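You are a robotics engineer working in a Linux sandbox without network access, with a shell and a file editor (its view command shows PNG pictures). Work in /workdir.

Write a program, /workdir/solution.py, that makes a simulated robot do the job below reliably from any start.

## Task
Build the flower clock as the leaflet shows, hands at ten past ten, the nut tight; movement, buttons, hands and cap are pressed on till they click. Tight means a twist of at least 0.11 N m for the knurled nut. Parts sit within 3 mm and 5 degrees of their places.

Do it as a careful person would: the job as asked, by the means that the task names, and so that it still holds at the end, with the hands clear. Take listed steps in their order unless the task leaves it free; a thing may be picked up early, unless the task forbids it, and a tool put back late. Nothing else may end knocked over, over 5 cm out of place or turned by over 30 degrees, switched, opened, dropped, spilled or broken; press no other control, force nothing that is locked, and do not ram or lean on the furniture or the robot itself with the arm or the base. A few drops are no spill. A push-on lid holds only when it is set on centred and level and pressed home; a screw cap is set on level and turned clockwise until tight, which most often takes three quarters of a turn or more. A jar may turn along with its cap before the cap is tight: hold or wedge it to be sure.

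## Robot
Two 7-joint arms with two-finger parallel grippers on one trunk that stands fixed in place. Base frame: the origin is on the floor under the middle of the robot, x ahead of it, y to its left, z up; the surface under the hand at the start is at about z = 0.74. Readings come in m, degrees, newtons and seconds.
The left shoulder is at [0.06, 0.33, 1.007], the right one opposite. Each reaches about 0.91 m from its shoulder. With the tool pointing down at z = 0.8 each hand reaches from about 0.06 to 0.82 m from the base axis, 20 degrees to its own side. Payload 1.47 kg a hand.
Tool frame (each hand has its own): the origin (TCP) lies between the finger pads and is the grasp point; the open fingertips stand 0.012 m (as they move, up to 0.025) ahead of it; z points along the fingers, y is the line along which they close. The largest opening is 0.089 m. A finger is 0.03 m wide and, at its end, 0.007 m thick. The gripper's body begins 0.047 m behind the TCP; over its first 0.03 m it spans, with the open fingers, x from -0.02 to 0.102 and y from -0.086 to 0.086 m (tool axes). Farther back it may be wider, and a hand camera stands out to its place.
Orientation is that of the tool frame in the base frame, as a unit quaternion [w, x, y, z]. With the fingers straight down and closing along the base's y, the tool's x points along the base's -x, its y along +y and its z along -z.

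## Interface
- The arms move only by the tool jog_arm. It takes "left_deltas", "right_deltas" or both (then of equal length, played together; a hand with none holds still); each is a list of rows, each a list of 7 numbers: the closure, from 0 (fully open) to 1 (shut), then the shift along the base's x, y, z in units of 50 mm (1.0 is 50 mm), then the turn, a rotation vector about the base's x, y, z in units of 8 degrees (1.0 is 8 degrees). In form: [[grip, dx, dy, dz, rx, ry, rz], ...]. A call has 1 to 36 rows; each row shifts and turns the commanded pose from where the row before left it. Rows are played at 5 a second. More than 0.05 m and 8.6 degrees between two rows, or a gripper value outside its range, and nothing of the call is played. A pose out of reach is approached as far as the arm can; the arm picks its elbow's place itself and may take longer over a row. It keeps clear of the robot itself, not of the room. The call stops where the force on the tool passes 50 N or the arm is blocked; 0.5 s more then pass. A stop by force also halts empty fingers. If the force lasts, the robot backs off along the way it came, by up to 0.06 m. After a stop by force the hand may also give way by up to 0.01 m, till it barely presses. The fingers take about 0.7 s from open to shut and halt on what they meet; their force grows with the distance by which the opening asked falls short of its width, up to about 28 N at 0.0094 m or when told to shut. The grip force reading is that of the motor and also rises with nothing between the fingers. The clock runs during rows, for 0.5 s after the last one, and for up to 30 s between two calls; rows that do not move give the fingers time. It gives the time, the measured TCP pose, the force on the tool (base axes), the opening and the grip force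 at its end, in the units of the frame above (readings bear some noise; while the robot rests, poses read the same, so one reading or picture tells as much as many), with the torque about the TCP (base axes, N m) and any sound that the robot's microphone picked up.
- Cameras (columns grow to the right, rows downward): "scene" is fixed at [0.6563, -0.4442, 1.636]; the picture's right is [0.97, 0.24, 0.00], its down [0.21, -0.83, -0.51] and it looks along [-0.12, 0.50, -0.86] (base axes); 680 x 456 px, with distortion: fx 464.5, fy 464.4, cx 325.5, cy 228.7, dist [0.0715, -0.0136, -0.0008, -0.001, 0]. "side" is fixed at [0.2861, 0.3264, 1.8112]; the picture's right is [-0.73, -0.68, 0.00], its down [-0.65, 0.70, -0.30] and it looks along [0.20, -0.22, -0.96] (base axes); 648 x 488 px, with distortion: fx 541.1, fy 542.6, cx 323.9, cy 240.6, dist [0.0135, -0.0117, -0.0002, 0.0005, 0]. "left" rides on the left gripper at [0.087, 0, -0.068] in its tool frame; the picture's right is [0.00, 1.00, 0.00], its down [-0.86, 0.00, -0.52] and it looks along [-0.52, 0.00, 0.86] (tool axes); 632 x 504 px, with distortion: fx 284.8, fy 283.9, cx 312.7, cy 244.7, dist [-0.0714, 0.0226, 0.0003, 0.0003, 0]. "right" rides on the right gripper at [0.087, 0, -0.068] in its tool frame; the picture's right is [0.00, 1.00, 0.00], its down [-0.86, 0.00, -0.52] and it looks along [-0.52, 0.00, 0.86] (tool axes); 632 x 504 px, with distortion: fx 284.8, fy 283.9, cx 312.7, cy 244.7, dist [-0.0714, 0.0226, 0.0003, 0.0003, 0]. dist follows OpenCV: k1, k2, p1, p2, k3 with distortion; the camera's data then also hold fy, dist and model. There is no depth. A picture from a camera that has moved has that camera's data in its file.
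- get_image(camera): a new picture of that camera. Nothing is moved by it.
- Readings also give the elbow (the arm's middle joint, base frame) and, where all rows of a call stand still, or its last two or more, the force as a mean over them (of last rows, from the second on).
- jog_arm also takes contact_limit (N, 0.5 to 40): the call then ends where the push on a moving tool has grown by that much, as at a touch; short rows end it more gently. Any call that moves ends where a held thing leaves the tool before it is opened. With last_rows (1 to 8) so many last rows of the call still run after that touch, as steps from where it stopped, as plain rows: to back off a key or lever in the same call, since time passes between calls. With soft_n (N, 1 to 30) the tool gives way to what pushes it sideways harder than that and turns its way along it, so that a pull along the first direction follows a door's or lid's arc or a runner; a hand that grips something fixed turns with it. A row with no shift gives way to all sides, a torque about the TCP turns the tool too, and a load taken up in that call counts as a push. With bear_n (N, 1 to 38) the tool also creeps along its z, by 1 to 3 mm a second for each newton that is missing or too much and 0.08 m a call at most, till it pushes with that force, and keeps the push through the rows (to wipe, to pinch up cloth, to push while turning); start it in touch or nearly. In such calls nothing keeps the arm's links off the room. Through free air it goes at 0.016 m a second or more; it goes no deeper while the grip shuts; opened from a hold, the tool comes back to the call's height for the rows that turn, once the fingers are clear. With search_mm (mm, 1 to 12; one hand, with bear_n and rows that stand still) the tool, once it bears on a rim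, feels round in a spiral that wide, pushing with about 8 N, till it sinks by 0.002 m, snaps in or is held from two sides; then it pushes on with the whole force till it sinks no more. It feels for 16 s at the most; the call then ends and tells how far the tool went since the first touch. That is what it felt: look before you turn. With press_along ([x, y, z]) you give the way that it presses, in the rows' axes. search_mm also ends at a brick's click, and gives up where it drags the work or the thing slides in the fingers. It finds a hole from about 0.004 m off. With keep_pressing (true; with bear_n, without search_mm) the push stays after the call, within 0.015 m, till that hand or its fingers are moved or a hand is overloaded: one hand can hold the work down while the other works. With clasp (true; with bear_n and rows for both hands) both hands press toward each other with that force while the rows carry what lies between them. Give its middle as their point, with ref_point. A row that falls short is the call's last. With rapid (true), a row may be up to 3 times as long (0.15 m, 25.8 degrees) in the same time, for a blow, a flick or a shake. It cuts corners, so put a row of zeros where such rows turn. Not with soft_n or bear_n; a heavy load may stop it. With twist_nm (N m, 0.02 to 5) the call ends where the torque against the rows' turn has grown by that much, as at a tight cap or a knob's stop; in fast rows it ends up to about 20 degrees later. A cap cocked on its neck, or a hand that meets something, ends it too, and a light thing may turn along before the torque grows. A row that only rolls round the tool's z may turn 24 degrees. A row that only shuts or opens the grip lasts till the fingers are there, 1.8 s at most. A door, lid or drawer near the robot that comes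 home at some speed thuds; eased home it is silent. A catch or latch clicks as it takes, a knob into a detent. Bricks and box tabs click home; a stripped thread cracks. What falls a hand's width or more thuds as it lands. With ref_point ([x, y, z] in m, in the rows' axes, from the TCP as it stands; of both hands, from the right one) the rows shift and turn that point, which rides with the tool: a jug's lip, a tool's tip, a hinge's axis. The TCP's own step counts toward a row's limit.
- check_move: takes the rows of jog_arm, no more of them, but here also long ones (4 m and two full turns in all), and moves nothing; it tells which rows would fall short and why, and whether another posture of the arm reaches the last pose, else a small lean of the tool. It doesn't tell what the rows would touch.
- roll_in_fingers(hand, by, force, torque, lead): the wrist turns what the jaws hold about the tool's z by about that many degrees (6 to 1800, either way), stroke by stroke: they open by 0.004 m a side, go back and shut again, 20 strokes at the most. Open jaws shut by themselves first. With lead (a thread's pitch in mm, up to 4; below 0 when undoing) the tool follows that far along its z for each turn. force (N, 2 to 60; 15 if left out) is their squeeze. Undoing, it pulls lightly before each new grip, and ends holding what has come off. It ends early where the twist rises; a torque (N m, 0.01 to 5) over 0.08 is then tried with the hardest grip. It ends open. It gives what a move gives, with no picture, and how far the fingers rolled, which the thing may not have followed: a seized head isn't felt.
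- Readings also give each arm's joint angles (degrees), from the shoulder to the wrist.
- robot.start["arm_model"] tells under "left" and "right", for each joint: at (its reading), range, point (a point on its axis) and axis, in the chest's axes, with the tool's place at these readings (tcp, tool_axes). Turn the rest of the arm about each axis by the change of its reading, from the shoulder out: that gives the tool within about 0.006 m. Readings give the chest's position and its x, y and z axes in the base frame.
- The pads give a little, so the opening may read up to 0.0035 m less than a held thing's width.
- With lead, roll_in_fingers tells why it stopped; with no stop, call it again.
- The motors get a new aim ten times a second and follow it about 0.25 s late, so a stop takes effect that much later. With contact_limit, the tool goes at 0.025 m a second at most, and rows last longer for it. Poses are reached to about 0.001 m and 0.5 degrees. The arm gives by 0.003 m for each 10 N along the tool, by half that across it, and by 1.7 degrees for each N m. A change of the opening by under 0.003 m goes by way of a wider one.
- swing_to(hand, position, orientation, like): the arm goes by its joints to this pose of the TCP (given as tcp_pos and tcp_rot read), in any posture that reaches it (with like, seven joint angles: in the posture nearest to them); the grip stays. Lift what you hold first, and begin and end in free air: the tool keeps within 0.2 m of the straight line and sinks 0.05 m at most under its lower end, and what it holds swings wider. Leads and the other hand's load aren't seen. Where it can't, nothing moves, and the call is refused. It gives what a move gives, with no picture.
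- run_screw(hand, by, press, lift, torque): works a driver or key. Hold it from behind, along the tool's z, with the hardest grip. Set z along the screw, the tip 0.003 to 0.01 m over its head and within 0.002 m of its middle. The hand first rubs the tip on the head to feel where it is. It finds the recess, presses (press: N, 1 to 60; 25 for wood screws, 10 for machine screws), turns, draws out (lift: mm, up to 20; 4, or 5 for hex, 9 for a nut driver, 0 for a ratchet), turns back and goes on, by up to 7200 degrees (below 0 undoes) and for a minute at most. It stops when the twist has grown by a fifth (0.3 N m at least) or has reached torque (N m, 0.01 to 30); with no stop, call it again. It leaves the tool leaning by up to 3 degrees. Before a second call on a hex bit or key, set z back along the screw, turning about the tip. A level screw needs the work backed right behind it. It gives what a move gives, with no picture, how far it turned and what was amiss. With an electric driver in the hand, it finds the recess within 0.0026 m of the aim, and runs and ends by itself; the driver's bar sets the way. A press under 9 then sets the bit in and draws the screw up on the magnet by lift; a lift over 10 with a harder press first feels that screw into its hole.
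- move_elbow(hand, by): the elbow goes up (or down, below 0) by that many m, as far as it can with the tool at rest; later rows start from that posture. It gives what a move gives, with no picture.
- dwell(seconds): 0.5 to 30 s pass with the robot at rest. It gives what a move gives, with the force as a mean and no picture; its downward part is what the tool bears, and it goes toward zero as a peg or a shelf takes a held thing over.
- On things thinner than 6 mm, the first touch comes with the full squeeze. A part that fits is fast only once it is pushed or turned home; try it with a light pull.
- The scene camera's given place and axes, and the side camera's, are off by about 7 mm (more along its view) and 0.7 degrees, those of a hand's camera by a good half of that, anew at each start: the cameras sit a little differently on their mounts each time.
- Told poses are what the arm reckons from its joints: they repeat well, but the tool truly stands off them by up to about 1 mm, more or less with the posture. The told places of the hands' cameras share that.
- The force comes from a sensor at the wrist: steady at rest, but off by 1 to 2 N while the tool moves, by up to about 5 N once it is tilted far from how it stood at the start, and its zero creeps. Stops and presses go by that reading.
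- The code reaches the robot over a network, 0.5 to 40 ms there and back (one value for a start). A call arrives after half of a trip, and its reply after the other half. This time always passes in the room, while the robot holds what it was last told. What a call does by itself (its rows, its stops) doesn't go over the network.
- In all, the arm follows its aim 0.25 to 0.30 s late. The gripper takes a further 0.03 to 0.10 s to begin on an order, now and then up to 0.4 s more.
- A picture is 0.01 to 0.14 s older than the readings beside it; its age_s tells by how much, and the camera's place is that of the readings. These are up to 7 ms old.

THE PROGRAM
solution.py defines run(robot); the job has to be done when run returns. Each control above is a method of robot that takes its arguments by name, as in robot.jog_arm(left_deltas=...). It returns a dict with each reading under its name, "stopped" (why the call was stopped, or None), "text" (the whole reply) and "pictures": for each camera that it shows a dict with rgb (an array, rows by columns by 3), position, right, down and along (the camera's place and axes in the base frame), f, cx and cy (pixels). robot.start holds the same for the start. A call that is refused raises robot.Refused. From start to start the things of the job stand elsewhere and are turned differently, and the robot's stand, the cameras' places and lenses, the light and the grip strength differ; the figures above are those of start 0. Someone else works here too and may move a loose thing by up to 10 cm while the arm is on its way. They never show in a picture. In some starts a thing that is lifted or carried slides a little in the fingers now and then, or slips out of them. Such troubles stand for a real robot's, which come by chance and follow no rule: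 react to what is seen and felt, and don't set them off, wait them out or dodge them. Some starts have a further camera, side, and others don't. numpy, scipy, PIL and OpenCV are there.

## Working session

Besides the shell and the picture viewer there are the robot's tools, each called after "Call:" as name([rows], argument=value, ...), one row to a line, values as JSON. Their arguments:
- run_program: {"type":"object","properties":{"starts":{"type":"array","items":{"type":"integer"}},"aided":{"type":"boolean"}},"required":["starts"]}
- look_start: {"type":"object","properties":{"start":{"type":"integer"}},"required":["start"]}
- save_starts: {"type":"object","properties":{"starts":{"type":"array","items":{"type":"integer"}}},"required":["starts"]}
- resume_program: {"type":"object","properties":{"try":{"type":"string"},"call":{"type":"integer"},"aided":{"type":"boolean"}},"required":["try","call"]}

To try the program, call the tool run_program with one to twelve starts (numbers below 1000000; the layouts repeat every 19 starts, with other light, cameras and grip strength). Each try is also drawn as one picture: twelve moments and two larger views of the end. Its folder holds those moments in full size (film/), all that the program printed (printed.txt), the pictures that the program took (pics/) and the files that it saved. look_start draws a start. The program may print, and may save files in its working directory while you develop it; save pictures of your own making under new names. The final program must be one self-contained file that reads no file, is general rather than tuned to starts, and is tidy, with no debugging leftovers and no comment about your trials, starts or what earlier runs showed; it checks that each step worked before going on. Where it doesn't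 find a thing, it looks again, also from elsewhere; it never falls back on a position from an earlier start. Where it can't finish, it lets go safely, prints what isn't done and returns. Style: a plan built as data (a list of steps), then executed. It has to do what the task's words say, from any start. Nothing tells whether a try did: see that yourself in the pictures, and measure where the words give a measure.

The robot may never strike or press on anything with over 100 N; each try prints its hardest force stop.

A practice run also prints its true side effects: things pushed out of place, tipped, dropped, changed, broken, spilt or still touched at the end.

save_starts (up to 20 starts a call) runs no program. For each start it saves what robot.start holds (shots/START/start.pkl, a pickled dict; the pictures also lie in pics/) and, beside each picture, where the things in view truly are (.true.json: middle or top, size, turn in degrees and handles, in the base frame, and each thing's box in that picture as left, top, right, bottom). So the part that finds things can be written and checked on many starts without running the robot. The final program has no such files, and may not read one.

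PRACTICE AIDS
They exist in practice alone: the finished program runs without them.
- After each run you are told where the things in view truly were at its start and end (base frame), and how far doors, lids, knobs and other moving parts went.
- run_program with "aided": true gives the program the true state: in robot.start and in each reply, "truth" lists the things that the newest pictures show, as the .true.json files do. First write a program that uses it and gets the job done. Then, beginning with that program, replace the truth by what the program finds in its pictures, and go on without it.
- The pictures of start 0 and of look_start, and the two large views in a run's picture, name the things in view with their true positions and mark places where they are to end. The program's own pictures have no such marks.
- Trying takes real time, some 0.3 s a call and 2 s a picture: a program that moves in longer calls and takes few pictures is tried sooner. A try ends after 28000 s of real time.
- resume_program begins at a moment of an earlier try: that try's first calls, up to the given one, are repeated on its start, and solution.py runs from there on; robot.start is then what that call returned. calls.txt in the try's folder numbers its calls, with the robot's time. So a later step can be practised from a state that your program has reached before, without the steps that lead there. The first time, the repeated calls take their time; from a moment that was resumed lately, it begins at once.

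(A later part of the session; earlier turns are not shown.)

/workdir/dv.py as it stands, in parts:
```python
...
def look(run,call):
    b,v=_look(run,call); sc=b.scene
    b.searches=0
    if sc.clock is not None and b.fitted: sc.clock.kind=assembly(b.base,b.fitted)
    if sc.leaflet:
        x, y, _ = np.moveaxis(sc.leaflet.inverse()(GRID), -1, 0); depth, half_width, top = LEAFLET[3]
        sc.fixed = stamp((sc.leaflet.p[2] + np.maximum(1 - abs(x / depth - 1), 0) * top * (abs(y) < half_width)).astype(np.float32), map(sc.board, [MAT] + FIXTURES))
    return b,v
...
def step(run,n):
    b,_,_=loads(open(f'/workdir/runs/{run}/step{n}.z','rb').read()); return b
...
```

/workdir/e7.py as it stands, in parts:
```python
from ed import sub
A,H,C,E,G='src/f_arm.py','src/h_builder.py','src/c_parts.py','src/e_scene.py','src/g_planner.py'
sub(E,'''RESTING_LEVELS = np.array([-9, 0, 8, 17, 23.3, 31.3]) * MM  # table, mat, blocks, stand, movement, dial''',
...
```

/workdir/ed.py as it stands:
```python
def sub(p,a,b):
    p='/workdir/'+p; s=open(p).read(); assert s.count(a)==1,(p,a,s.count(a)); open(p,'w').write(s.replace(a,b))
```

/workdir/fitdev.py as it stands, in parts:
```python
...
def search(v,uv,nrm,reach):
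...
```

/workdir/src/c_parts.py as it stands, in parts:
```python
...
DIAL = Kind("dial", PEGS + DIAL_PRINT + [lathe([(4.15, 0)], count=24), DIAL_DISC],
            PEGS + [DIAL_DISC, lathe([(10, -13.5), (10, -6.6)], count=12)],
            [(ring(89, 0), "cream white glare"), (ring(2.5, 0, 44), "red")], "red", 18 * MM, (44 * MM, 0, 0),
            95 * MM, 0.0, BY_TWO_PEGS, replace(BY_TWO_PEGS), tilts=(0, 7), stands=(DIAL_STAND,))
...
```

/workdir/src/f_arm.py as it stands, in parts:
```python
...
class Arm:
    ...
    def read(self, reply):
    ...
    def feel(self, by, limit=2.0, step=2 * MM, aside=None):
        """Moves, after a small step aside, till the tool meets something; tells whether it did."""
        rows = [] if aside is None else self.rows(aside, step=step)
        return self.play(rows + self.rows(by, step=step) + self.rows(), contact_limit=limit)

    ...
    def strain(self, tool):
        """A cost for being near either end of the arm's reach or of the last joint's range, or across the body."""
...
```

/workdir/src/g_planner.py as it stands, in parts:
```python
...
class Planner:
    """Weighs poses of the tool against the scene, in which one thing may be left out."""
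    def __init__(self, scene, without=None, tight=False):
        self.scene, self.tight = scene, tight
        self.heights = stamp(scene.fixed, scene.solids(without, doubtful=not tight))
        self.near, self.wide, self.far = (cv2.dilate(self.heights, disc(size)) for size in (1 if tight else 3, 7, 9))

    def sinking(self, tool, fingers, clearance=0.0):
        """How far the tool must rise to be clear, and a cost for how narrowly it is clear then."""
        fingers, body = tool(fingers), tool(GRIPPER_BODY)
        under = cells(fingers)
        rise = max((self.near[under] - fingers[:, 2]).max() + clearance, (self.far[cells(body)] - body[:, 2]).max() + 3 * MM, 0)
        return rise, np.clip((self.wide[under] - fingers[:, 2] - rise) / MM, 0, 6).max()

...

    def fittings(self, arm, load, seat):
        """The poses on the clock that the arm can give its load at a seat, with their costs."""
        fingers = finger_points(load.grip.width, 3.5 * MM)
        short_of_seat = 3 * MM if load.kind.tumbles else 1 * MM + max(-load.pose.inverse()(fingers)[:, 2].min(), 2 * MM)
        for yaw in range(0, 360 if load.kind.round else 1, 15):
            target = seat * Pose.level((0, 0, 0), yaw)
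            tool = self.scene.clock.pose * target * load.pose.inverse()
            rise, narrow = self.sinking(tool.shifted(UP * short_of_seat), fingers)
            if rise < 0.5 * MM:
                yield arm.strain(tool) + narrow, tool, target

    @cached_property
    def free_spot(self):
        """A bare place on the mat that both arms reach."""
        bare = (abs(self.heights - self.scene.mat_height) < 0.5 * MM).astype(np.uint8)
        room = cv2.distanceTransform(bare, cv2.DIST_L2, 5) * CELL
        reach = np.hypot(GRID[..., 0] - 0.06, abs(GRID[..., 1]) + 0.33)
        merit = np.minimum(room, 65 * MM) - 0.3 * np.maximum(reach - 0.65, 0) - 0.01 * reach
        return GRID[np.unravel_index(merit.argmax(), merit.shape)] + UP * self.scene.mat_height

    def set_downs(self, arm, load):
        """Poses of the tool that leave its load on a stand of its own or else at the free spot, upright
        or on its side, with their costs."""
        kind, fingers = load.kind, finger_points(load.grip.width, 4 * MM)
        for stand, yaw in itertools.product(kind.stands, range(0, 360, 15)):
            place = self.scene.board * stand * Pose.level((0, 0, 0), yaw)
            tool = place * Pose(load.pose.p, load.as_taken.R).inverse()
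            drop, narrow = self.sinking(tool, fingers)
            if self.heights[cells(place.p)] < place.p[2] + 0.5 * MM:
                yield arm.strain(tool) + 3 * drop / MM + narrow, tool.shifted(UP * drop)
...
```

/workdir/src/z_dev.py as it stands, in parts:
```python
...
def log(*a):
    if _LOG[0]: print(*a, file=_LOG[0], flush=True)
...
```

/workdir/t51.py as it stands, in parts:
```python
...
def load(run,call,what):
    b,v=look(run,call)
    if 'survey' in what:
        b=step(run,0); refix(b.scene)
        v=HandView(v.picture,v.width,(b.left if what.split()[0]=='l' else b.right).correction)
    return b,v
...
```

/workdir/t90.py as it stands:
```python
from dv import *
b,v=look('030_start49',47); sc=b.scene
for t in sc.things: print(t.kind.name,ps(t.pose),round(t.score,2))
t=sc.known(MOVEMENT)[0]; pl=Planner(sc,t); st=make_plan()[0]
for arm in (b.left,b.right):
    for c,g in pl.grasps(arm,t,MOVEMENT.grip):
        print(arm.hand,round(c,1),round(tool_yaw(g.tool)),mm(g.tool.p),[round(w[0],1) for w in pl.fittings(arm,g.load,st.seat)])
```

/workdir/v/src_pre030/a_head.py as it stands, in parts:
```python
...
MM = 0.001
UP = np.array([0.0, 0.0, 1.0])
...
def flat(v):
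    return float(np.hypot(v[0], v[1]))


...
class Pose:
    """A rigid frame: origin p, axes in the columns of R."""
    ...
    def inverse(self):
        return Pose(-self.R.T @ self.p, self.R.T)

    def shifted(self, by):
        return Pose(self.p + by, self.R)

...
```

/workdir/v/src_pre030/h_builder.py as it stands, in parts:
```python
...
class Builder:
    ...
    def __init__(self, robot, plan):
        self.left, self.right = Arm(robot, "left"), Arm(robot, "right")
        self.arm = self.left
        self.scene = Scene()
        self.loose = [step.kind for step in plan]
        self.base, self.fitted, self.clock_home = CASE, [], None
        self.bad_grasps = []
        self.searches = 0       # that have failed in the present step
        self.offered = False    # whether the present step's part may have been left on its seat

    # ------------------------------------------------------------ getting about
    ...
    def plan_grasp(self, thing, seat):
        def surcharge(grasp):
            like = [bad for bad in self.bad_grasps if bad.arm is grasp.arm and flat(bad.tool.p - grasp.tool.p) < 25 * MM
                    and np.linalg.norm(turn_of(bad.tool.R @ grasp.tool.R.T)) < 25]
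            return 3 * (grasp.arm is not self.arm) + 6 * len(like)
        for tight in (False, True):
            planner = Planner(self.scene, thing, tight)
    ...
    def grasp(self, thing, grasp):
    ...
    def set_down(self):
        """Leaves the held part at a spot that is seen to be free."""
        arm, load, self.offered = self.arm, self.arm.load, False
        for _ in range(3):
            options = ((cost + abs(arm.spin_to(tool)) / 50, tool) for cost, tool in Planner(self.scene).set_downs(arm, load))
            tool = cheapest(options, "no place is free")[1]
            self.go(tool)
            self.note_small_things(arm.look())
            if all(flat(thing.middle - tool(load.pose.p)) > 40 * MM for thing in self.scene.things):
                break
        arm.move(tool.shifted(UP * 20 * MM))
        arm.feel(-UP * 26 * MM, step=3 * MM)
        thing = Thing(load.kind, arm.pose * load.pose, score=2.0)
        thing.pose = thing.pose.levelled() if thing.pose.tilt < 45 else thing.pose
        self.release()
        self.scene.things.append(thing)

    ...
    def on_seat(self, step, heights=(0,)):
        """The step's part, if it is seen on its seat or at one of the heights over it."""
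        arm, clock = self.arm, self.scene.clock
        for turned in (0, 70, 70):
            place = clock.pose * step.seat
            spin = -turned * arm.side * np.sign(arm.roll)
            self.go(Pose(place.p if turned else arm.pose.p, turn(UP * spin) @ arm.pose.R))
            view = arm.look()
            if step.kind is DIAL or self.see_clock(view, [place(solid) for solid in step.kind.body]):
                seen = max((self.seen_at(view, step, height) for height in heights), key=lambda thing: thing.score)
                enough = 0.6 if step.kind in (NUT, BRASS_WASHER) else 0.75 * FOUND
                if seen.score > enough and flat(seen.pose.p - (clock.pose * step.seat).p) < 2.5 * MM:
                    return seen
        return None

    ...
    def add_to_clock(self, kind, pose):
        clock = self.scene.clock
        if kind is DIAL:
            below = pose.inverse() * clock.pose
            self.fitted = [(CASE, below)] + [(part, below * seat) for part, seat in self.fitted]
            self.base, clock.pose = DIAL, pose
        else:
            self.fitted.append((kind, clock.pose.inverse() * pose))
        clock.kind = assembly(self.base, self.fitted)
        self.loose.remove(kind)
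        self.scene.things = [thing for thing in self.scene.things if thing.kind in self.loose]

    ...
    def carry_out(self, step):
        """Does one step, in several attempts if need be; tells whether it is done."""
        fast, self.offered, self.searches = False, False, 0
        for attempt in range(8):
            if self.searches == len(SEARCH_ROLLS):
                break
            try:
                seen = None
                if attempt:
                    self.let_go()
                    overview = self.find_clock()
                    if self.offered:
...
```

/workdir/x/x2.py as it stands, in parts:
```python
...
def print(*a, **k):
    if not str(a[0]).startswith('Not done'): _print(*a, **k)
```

View /workdir/runs/030_start51/film.png

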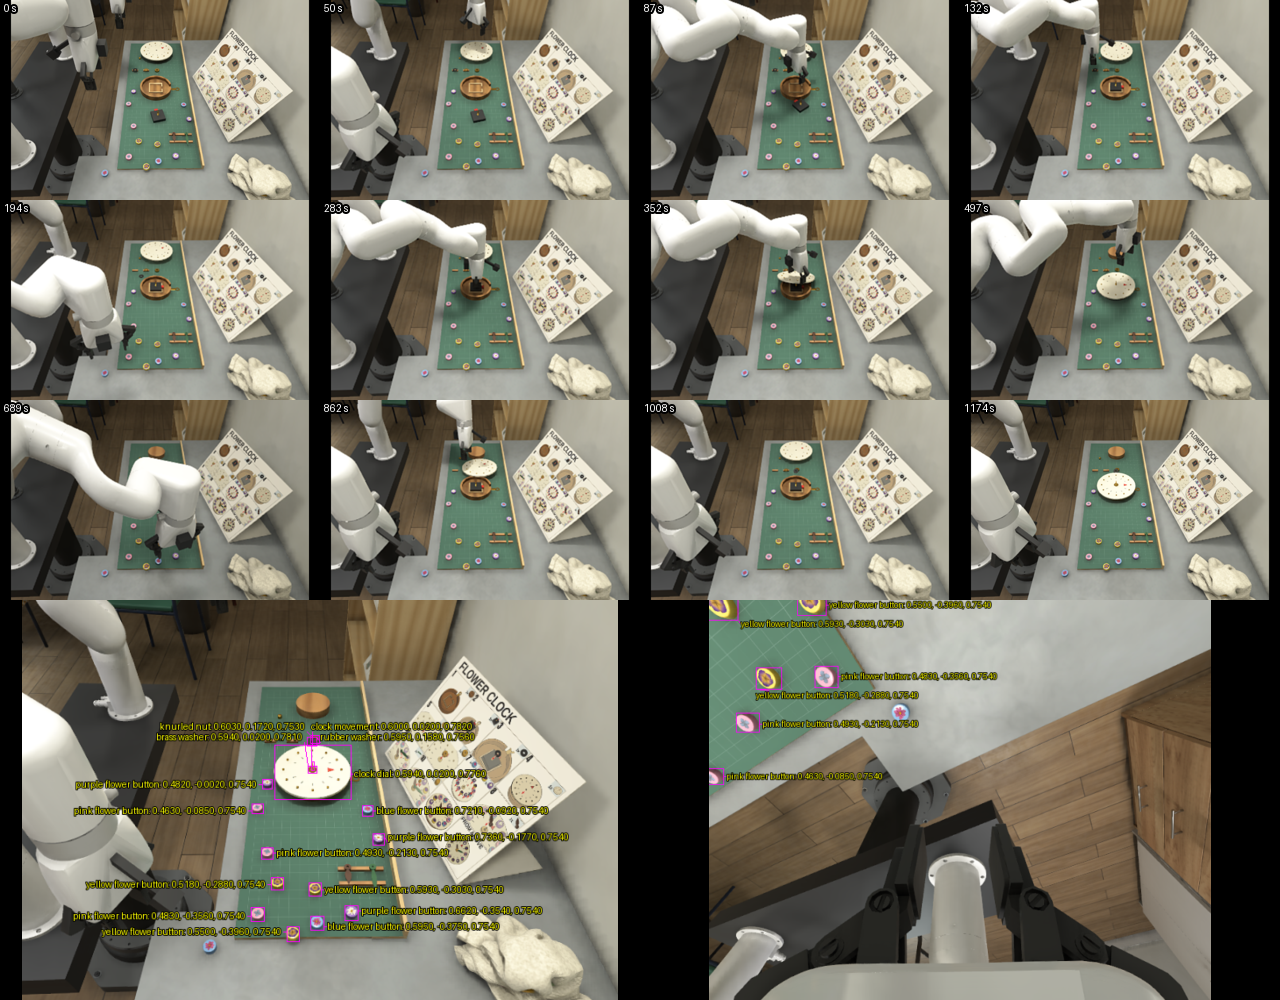

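```bash
cd /workdir && cat t88.py; python - <<'EOF'
import glob,re
for f in sorted(glob.glob('runs/0[23]*_start*/log.txt')):
    t=open(f).read(); m=re.search(r'=== step 2 .*?(?==== step|\Z)',t,re.S)
    if not m: continue
    s=m.group(0); n=len(re.findall('close_on',s)); d=len(re.findall('left the tool',s)); i=len(re.findall('INJECT',s))
    tot=len(re.findall('left the tool',t))-len(re.findall('INJECT',t)); sl=re.findall(r'see_load [\d.]+s: \w+ d\(([^)]*)\)',s)
    print(f[5:16],n,d,i,'all',tot,sl[:1],end=' | ')
EOF
```

```text
import glob,re,collections,sys
N=collections.Counter(); S=collections.defaultdict(list)
for f in sorted(glob.glob('runs/019_start*/log.txt')+glob.glob('runs/02[1278]_start*/log.txt')+glob.glob('runs/029_*/log.txt')+glob.glob('runs/0[3-9]*_start*/log.txt')):
    name=None; inj=False
    for l in open(f):
        m=re.match(r'=== step \d+ (.*?)( at \d+)? after',l)
        if m: name=m.group(1).split()[-1] if 'washer' not in l else m.group(1)
        if 'INJECT' in l: inj=True
        if 'grasp.close_on' in l and not re.search(r' w0\.\d ',l): N[name]+=1
        if 'left the tool' in l or (inj and re.match(r'\d+ \d+s',l)):
            if not inj: S[name].append(f[5:16].replace('_start','/').strip('/')+':'+l.split()[3].split('.')[-2][:5]+'.'+l.split()[3].split('.')[-1][:4]+' '+re.search(r'row (\d+)',l).group(1)+'/'+l.split()[4])
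            inj=False
        if 'see_load' in l and ': False' in l: S[name].append(f[5:16].replace('_start','/').strip('/')+':slid')
for k in N: print(k,N[k],S[k])
021_start10 1 0 0 all 0 ['0.5 0.1 0.5'] | 021_start12 1 0 0 all 0 ['-0.1 0.1 0.7'] | 021_start14 1 0 0 all 0 ['-1.2 -0.7 0.3'] | 021_start16 1 0 0 all 0 ['-0.2 0.1 0.4'] | 021_start6/ 1 0 0 all 2 ['0.0 0.5 0.6'] | 021_start8/ 1 0 0 all 0 ['-0.6 0.5 1.0'] | 021_start9/ 1 0 0 all 0 ['-0.6 0.4 0.5'] | 022_start13 1 0 0 all 0 ['0.2 -0.1 1.1'] | 022_start15 1 0 0 all 0 ['-0.1 0.5 1.0'] | 022_start17 1 0 0 all 0 ['0.1 -0.0 0.5'] | 022_start18 1 0 0 all 1 ['0.1 0.4 0.9'] | 022_start20 1 0 0 all 0 ['0.0 -0.1 1.0'] | 022_start21 1 0 0 all 2 ['-0.1 0.1 0.7'] | 022_start22 1 0 0 all 0 ['-0.1 0.4 0.6'] | 022_start23 1 0 0 all 0 ['-0.3 0.4 0.8'] | 022_start24 1 0 0 all 0 ['-0.3 0.9 0.8'] | 022_start26 1 0 0 all 0 ['-0.2 0.1 0.7'] | 022_start27 1 0 0 all 0 ['0.1 0.6 1.0'] | 022_start28 1 0 0 all 0 ['0.4 0.3 0.5'] | 027_start30 2 0 1 all -1 ['-0.0 0.4 1.1'] | 027_start32 2 0 1 all -2 ['-0.2 0.1 0.6'] | 027_start33 2 0 1 all -2 ['0.0 0.1 0.7'] | 027_start34 2 0 1 all -2 ['-0.1 0.8 1.0'] | 027_start36 2 0 1 all -2 ['0.4 0.1 0.8'] | 027_start37 3 0 1 all -2 ['0.0 -0.2 0.8'] | 028_start38 3 0 1 all -2 ['0.1 -0.0 1.1'] | 028_start39 3 0 1 all -7 ['0.2 0.7 0.7'] | 028_start40 3 0 1 all -3 ['0.1 0.3 0.8'] | 028_start41 1 0 1 all -5 [] | 028_start42 3 0 1 all -1 ['0.1 0.2 1.3'] | 028_start43 2 0 1 all -10 ['-0.1 0.6 0.9'] | 028_start44 3 0 1 all -8 ['-0.0 0.2 0.5'] | 028_start45 4 0 1 all -2 ['0.1 -0.1 1.1'] | 030_start46 1 0 0 all -2 ['-0.0 -0.7 1.0'] | 030_start47 1 0 0 all 0 ['0.1 -0.1 0.8'] | 030_start50 1 0 0 all -2 ['0.8 -1.0 1.2'] | 030_start51 10 5 0 all 5 ['-0.1 0.4 0.9'] | 030_start52 1 0 0 all -1 ['0.3 -0.6 1.3'] | 030_start53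 1 0 0 all -2 ['0.0 0.1 0.8'] | 
```

```bash
cd /workdir && awk '/^229 /,/^245 /' runs/030_start51/log.txt | cut -c1-200 | grep -v get_image | head -50; awk '/=== step 0 /,/=== step 1 /' runs/030_start51/log.txt | grep -E "close_on|left the|see_load" | cut -c1-200
```

```text
229 447s l _br.bring.feel 8r d(1.0 -1.4 -25.5) a0 {'contact_limit': 2.0} -> (594.9 90.1 835.1) F[-1.1, -0.1, -0.3] Tz0.01 w0.0 g18.9 q14,-61 stopped in row 6 (left hand): the held thing left the tool;
230 448s l let_go.open_to 1r d(0.0 0.0 0.0) a0  -> (595.0 89.9 835.7) F[-0.7, 0.1, 0.0] Tz0.01 w8.1 g0.0 q14,-61  
231 449s l let_go.go.travel 3r d(0.0 0.0 5.4) a0  -> (594.9 90.0 840.2) F[-0.7, 0.1, -0.1] Tz0.0 w8.1 g0.1 q14,-61  
232 451s l use.park.swing.travel 5r d(0.0 0.0 69.7) a0  -> (594.6 89.6 910.5) F[-0.6, 0.0, 0.1] Tz0.01 w8.1 g0.0 q15,-62  
233 453s l use.park.swing.swing swing_to #69  -> (340.0 470.3 1000.0) F[-0.5, 0.2, -0.2] Tz-0.01 w8.1 g0.1 q-0,0  
234 458s r find_clock.look_from.go.travel 23r d(292.7 490.4 -52.3) a178  -> (632.9 20.6 947.5) F[-0.2, -0.3, -0.6] Tz-0.01 w88.7 g0.0 q23,-113  
236 463s r look_from.go.travel 17r d(-37.3 -0.9 -106.8) a119  -> (596.1 18.6 840.3) F[-0.4, 0.2, -1.0] Tz0.0 w88.7 g0.0 q3,1  
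238 464s r on_seat.go.travel 3r d(0.0 0.0 0.6) a0  -> (596.2 18.6 840.4) F[-0.3, 0.0, -0.6] Tz0.0 w88.7 g0.0 q4,1  
   seen_at 0.1s: dial (591.8 20.4 781.3) y-1.5 t0.1 s1.00 miss (-2.6 0.6 0.4) y-1.2 t0.0 [sup 1.00 n702 b-0.07]
   seen_at 0.1s: dial (591.8 20.4 781.3) y-1.5 t0.1 s1.00 miss (-2.6 0.6 0.4) y-1.2 t0.0 [sup 1.00 n702 b-0.07]
   seen_at 0.1s: dial (591.8 20.4 781.3) y-1.5 t0.1 s1.00 miss (-2.6 0.6 0.4) y-1.2 t0.0 [sup 1.00 n712 b-0.08]
   seen_at 0.1s: dial (593.5 18.5 789.1) y0.3 t0.1 s0.22 miss (-0.9 -1.3 8.1) y0.6 t0.0 [sup 0.26 n717 b-0.14]
   seen_at 0.1s: dial (593.0 18.6 793.9) y-0.5 t0.1 s0.12 miss (-1.4 -1.2 13.0) y-0.2 t0.0 [sup 0.18 n724 b-0.13]
   seen_at 0.1s: dial (592.6 18.8 799.1) y-0.1 t0.1 s0.08 miss (-1.8 -1.0 18.1) y0.2 t0.0 [sup 0.18 n734 b0.06]
240 467s r on_seat.go.travel 12r d(-0.7 0.9 0.5) a70  -> (594.9 20.0 841.4) F[-0.5, 0.0, -0.1] Tz0.0 w88.7 g0.0 q17,-63  
   seen_at 0.1s: dial (591.7 20.5 781.4) y-1.4 t0.1 s1.00 miss (-2.7 0.7 0.5) y-1.1 t0.0 [sup 1.00 n711 b-0.03]
   seen_at 0.0s: dial (591.7 20.5 781.5) y-1.4 t0.1 s1.00 miss (-2.7 0.7 0.5) y-1.1 t0.0 [sup 1.00 n711 b-0.03]
   seen_at 0.0s: dial (592.5 20.6 785.3) y-1.4 t0.1 s0.36 miss (-1.9 0.8 4.4) y-1.1 t0.0 [sup 0.36 n731 b-0.18]
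   seen_at 0.0s: dial (593.6 20.5 792.8) y-0.1 t0.1 s0.05 miss (-0.8 0.7 11.9) y0.2 t0.0 [sup 0.20 n711 b0.12]
   seen_at 0.0s: dial (594.1 20.6 794.9) y-0.2 t0.1 s0.05 miss (-0.4 0.9 14.0) y0.1 t0.0 [sup 0.19 n711 b-0.02]
   seen_at 0.0s: dial (594.0 20.3 801.1) y-0.5 t0.1 s0.05 miss (-0.5 0.6 20.2) y-0.2 t0.0 [sup 0.20 n724 b-0.07]
242 470s r on_seat.go.travel 10r d(0.7 -0.3 -0.6) a70  -> (596.1 19.9 840.5) F[-0.4, 0.1, -0.8] Tz-0.01 w88.7 g0.0 q4,2  
   seen_at 0.1s: dial (591.6 20.2 781.4) y-1.5 t0.1 s1.00 miss (-2.8 0.4 0.5) y-1.2 t0.0 [sup 1.00 n699 b-0.06]
   seen_at 0.0s: dial (591.6 20.2 781.4) y-1.5 t0.1 s1.00 miss (-2.8 0.4 0.5) y-1.2 t0.0 [sup 1.00 n699 b-0.06]
   seen_at 0.0s: dial (591.6 20.2 781.4) y-1.5 t0.1 s1.00 miss (-2.8 0.4 0.5) y-1.2 t0.0 [sup 1.00 n711 b-0.07]
   seen_at 0.0s: dial (593.6 18.1 789.1) y0.9 t0.1 s0.21 miss (-0.8 -1.6 8.1) y1.2 t0.0 [sup 0.25 n717 b-0.07]
   seen_at 0.0s: dial (593.1 18.2 792.6) y0.1 t0.1 s0.14 miss (-1.4 -1.6 11.7) y0.4 t0.0 [sup 0.19 n715 b0.03]
   seen_at 0.0s: dial (593.8 19.7 800.5) y-0.3 t0.1 s0.08 miss (-0.6 -0.1 19.6) y-0.0 t0.0 [sup 0.16 n741 b0.14]
244 477s r find.look_from.go.travel 19r d(36.1 0.7 107.6) a118  -> (632.8 19.6 947.6) F[-0.4, -0.1, -0.7] Tz0.0 w88.7 g0.0 q25,-113  
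31 67s r take.grasp.close_on 1r d(0.0 0.0 0.0) a0  -> (641.0 -111.4 777.3) F[-0.2, 0.1, 0.0] Tz-0.01 w56.1 g28.0 q16,-84  
32 71s r _br.bring.go.travel 20r d(-49.7 131.7 67.8) a112  -> (609.2 -26.0 845.7) F[-0.3, 0.7, 0.2] Tz0.01 w0.0 g20.2 q5,-8 stopped in row 16 (right hand): the held thing left the tool 
52 105s r take.grasp.close_on 1r d(0.0 0.0 0.0) a0  -> (613.5 -98.1 778.8) F[0.2, 0.1, -0.1] Tz0.0 w56.1 g27.9 q20,-95  
   see_load 0.3s: True d(-0.4 0.1 -0.3) t0.5 y0.2 world (590.2 20.4 816.7) y0.8 t0.6 [1.0, 0.89, 0.88, 0.0]
   see_load 0.3s: True d(-0.4 0.0 -0.2) t0.5 y0.2 world (590.4 19.8 816.7) y-0.2 t0.1 [0.9, 0.87, 0.87, 0.0]
   see_load 0.3s: True d(-0.1 0.0 -0.7) t0.6 y0.1 world (591.0 20.0 765.3) y-0.3 t0.3 [1.3, 0.78, 0.8, 0.0]
```

```bash
cd /workdir && cat > /tmp/e.py <<'EOF'
from ed import sub
sub('src/g_planner.py', '''        self.scene, self.tight = scene, tight
''', '''        self.scene, self.tight = scene, tight
''')
sub('src/g_planner.py', '''    def fittings(self, arm, load, seat):
        """The poses on the clock that the arm can give its load at a seat, with their costs."""
''', '''    @cached_property
    def bare(self):
        """The planner for the same scene without its loose things."""
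        scene = copy.copy(self.scene)
        scene.things = []
        return Planner(scene, tight=self.tight)

    def fittings(self, arm, load, seat):
        """The poses on the clock that the arm can give its load at a seat, with their costs. A loose thing
        in the way only adds to the cost: it may have been misread, and the tool is lowered by feel."""
''')
sub('src/g_planner.py', '''            rise, narrow = self.sinking(tool.shifted(UP * short_of_seat), fingers)
            if rise < 0.5 * MM:
                yield arm.strain(tool) + narrow, tool, target
''', '''            for planner, surcharge in ((self, 0), (self.bare, 15)):
                rise, narrow = planner.sinking(tool.shifted(UP * short_of_seat), fingers)
                if rise < 0.5 * MM:
                    yield arm.strain(tool) + narrow + surcharge, tool, target
                    break
''')
sub('src/h_builder.py', '''        self.searches = 0       # that have failed in the present step
''', '''        self.searches = 0       # that have failed in the present step
        self.set_downs = 0      # in the present step
''')
sub('src/h_builder.py', '''            return 3 * (grasp.arm is not self.arm) + 6 * len(like)
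''', '''            detours = self.set_downs * (grasp.load.grip is not thing.kind.grip)
            return 3 * (grasp.arm is not self.arm) + 6 * len(like) + 25 * detours
''')
sub('src/h_builder.py', '''        arm, load, self.offered = self.arm, self.arm.load, False
''', '''        arm, load, self.offered = self.arm, self.arm.load, False
        self.set_downs += 1
''')
sub('src/h_builder.py', "        fast, self.offered, self.searches = False, False, 0\n", "        fast, self.offered, self.searches, self.set_downs = False, False, 0, 0\n")
sub('src/h_builder.py', '''                if seen.score > enough and flat(seen.pose.p - (clock.pose * step.seat).p) < 2.5 * MM:
''', '''                slack = 8 * MM if step.kind is DIAL else 2.5 * MM      # the case may have shifted unseen under the dial
                if seen.score > enough and flat(seen.pose.p - (clock.pose * step.seat).p) < slack:
''')
sub('src/h_builder.py', '''            below = pose.inverse() * clock.pose
''', '''            below = pose.inverse() * Pose((*pose.p[:2], clock.pose.p[2]), clock.pose.R)
''')
sub('dv.py', "b.searches=0", "b.searches=b.set_downs=0")
EOF
PYTHONPATH=. python /tmp/e.py && python t90.py | tail -9 && grep -n "def seen_at" -A12 src/h_builder.py | head -0; python build.py
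```

```text
left 1.7 -240 (563.9 -54.5 778.5) [np.float64(inf)]
left 3.4 -240 (561.5 -50.2 778.5) [np.float64(inf)]
left 3.4 -240 (566.4 -58.8 778.5) [np.float64(inf)]
right 2.4 -60 (563.9 -54.5 778.5) [np.float64(18.7)]
right 4.1 -60 (566.4 -58.8 778.5) [np.float64(18.2)]
right 4.1 -60 (561.5 -50.2 778.5) [np.float64(19.2)]
right 1.2 -240 (563.9 -54.5 778.5) [np.float64(24.8)]
right 2.9 -240 (561.5 -50.2 778.5) [np.float64(25.4)]
right 2.9 -240 (566.4 -58.8 778.5) [np.float64(24.2)]
2097 lines
```

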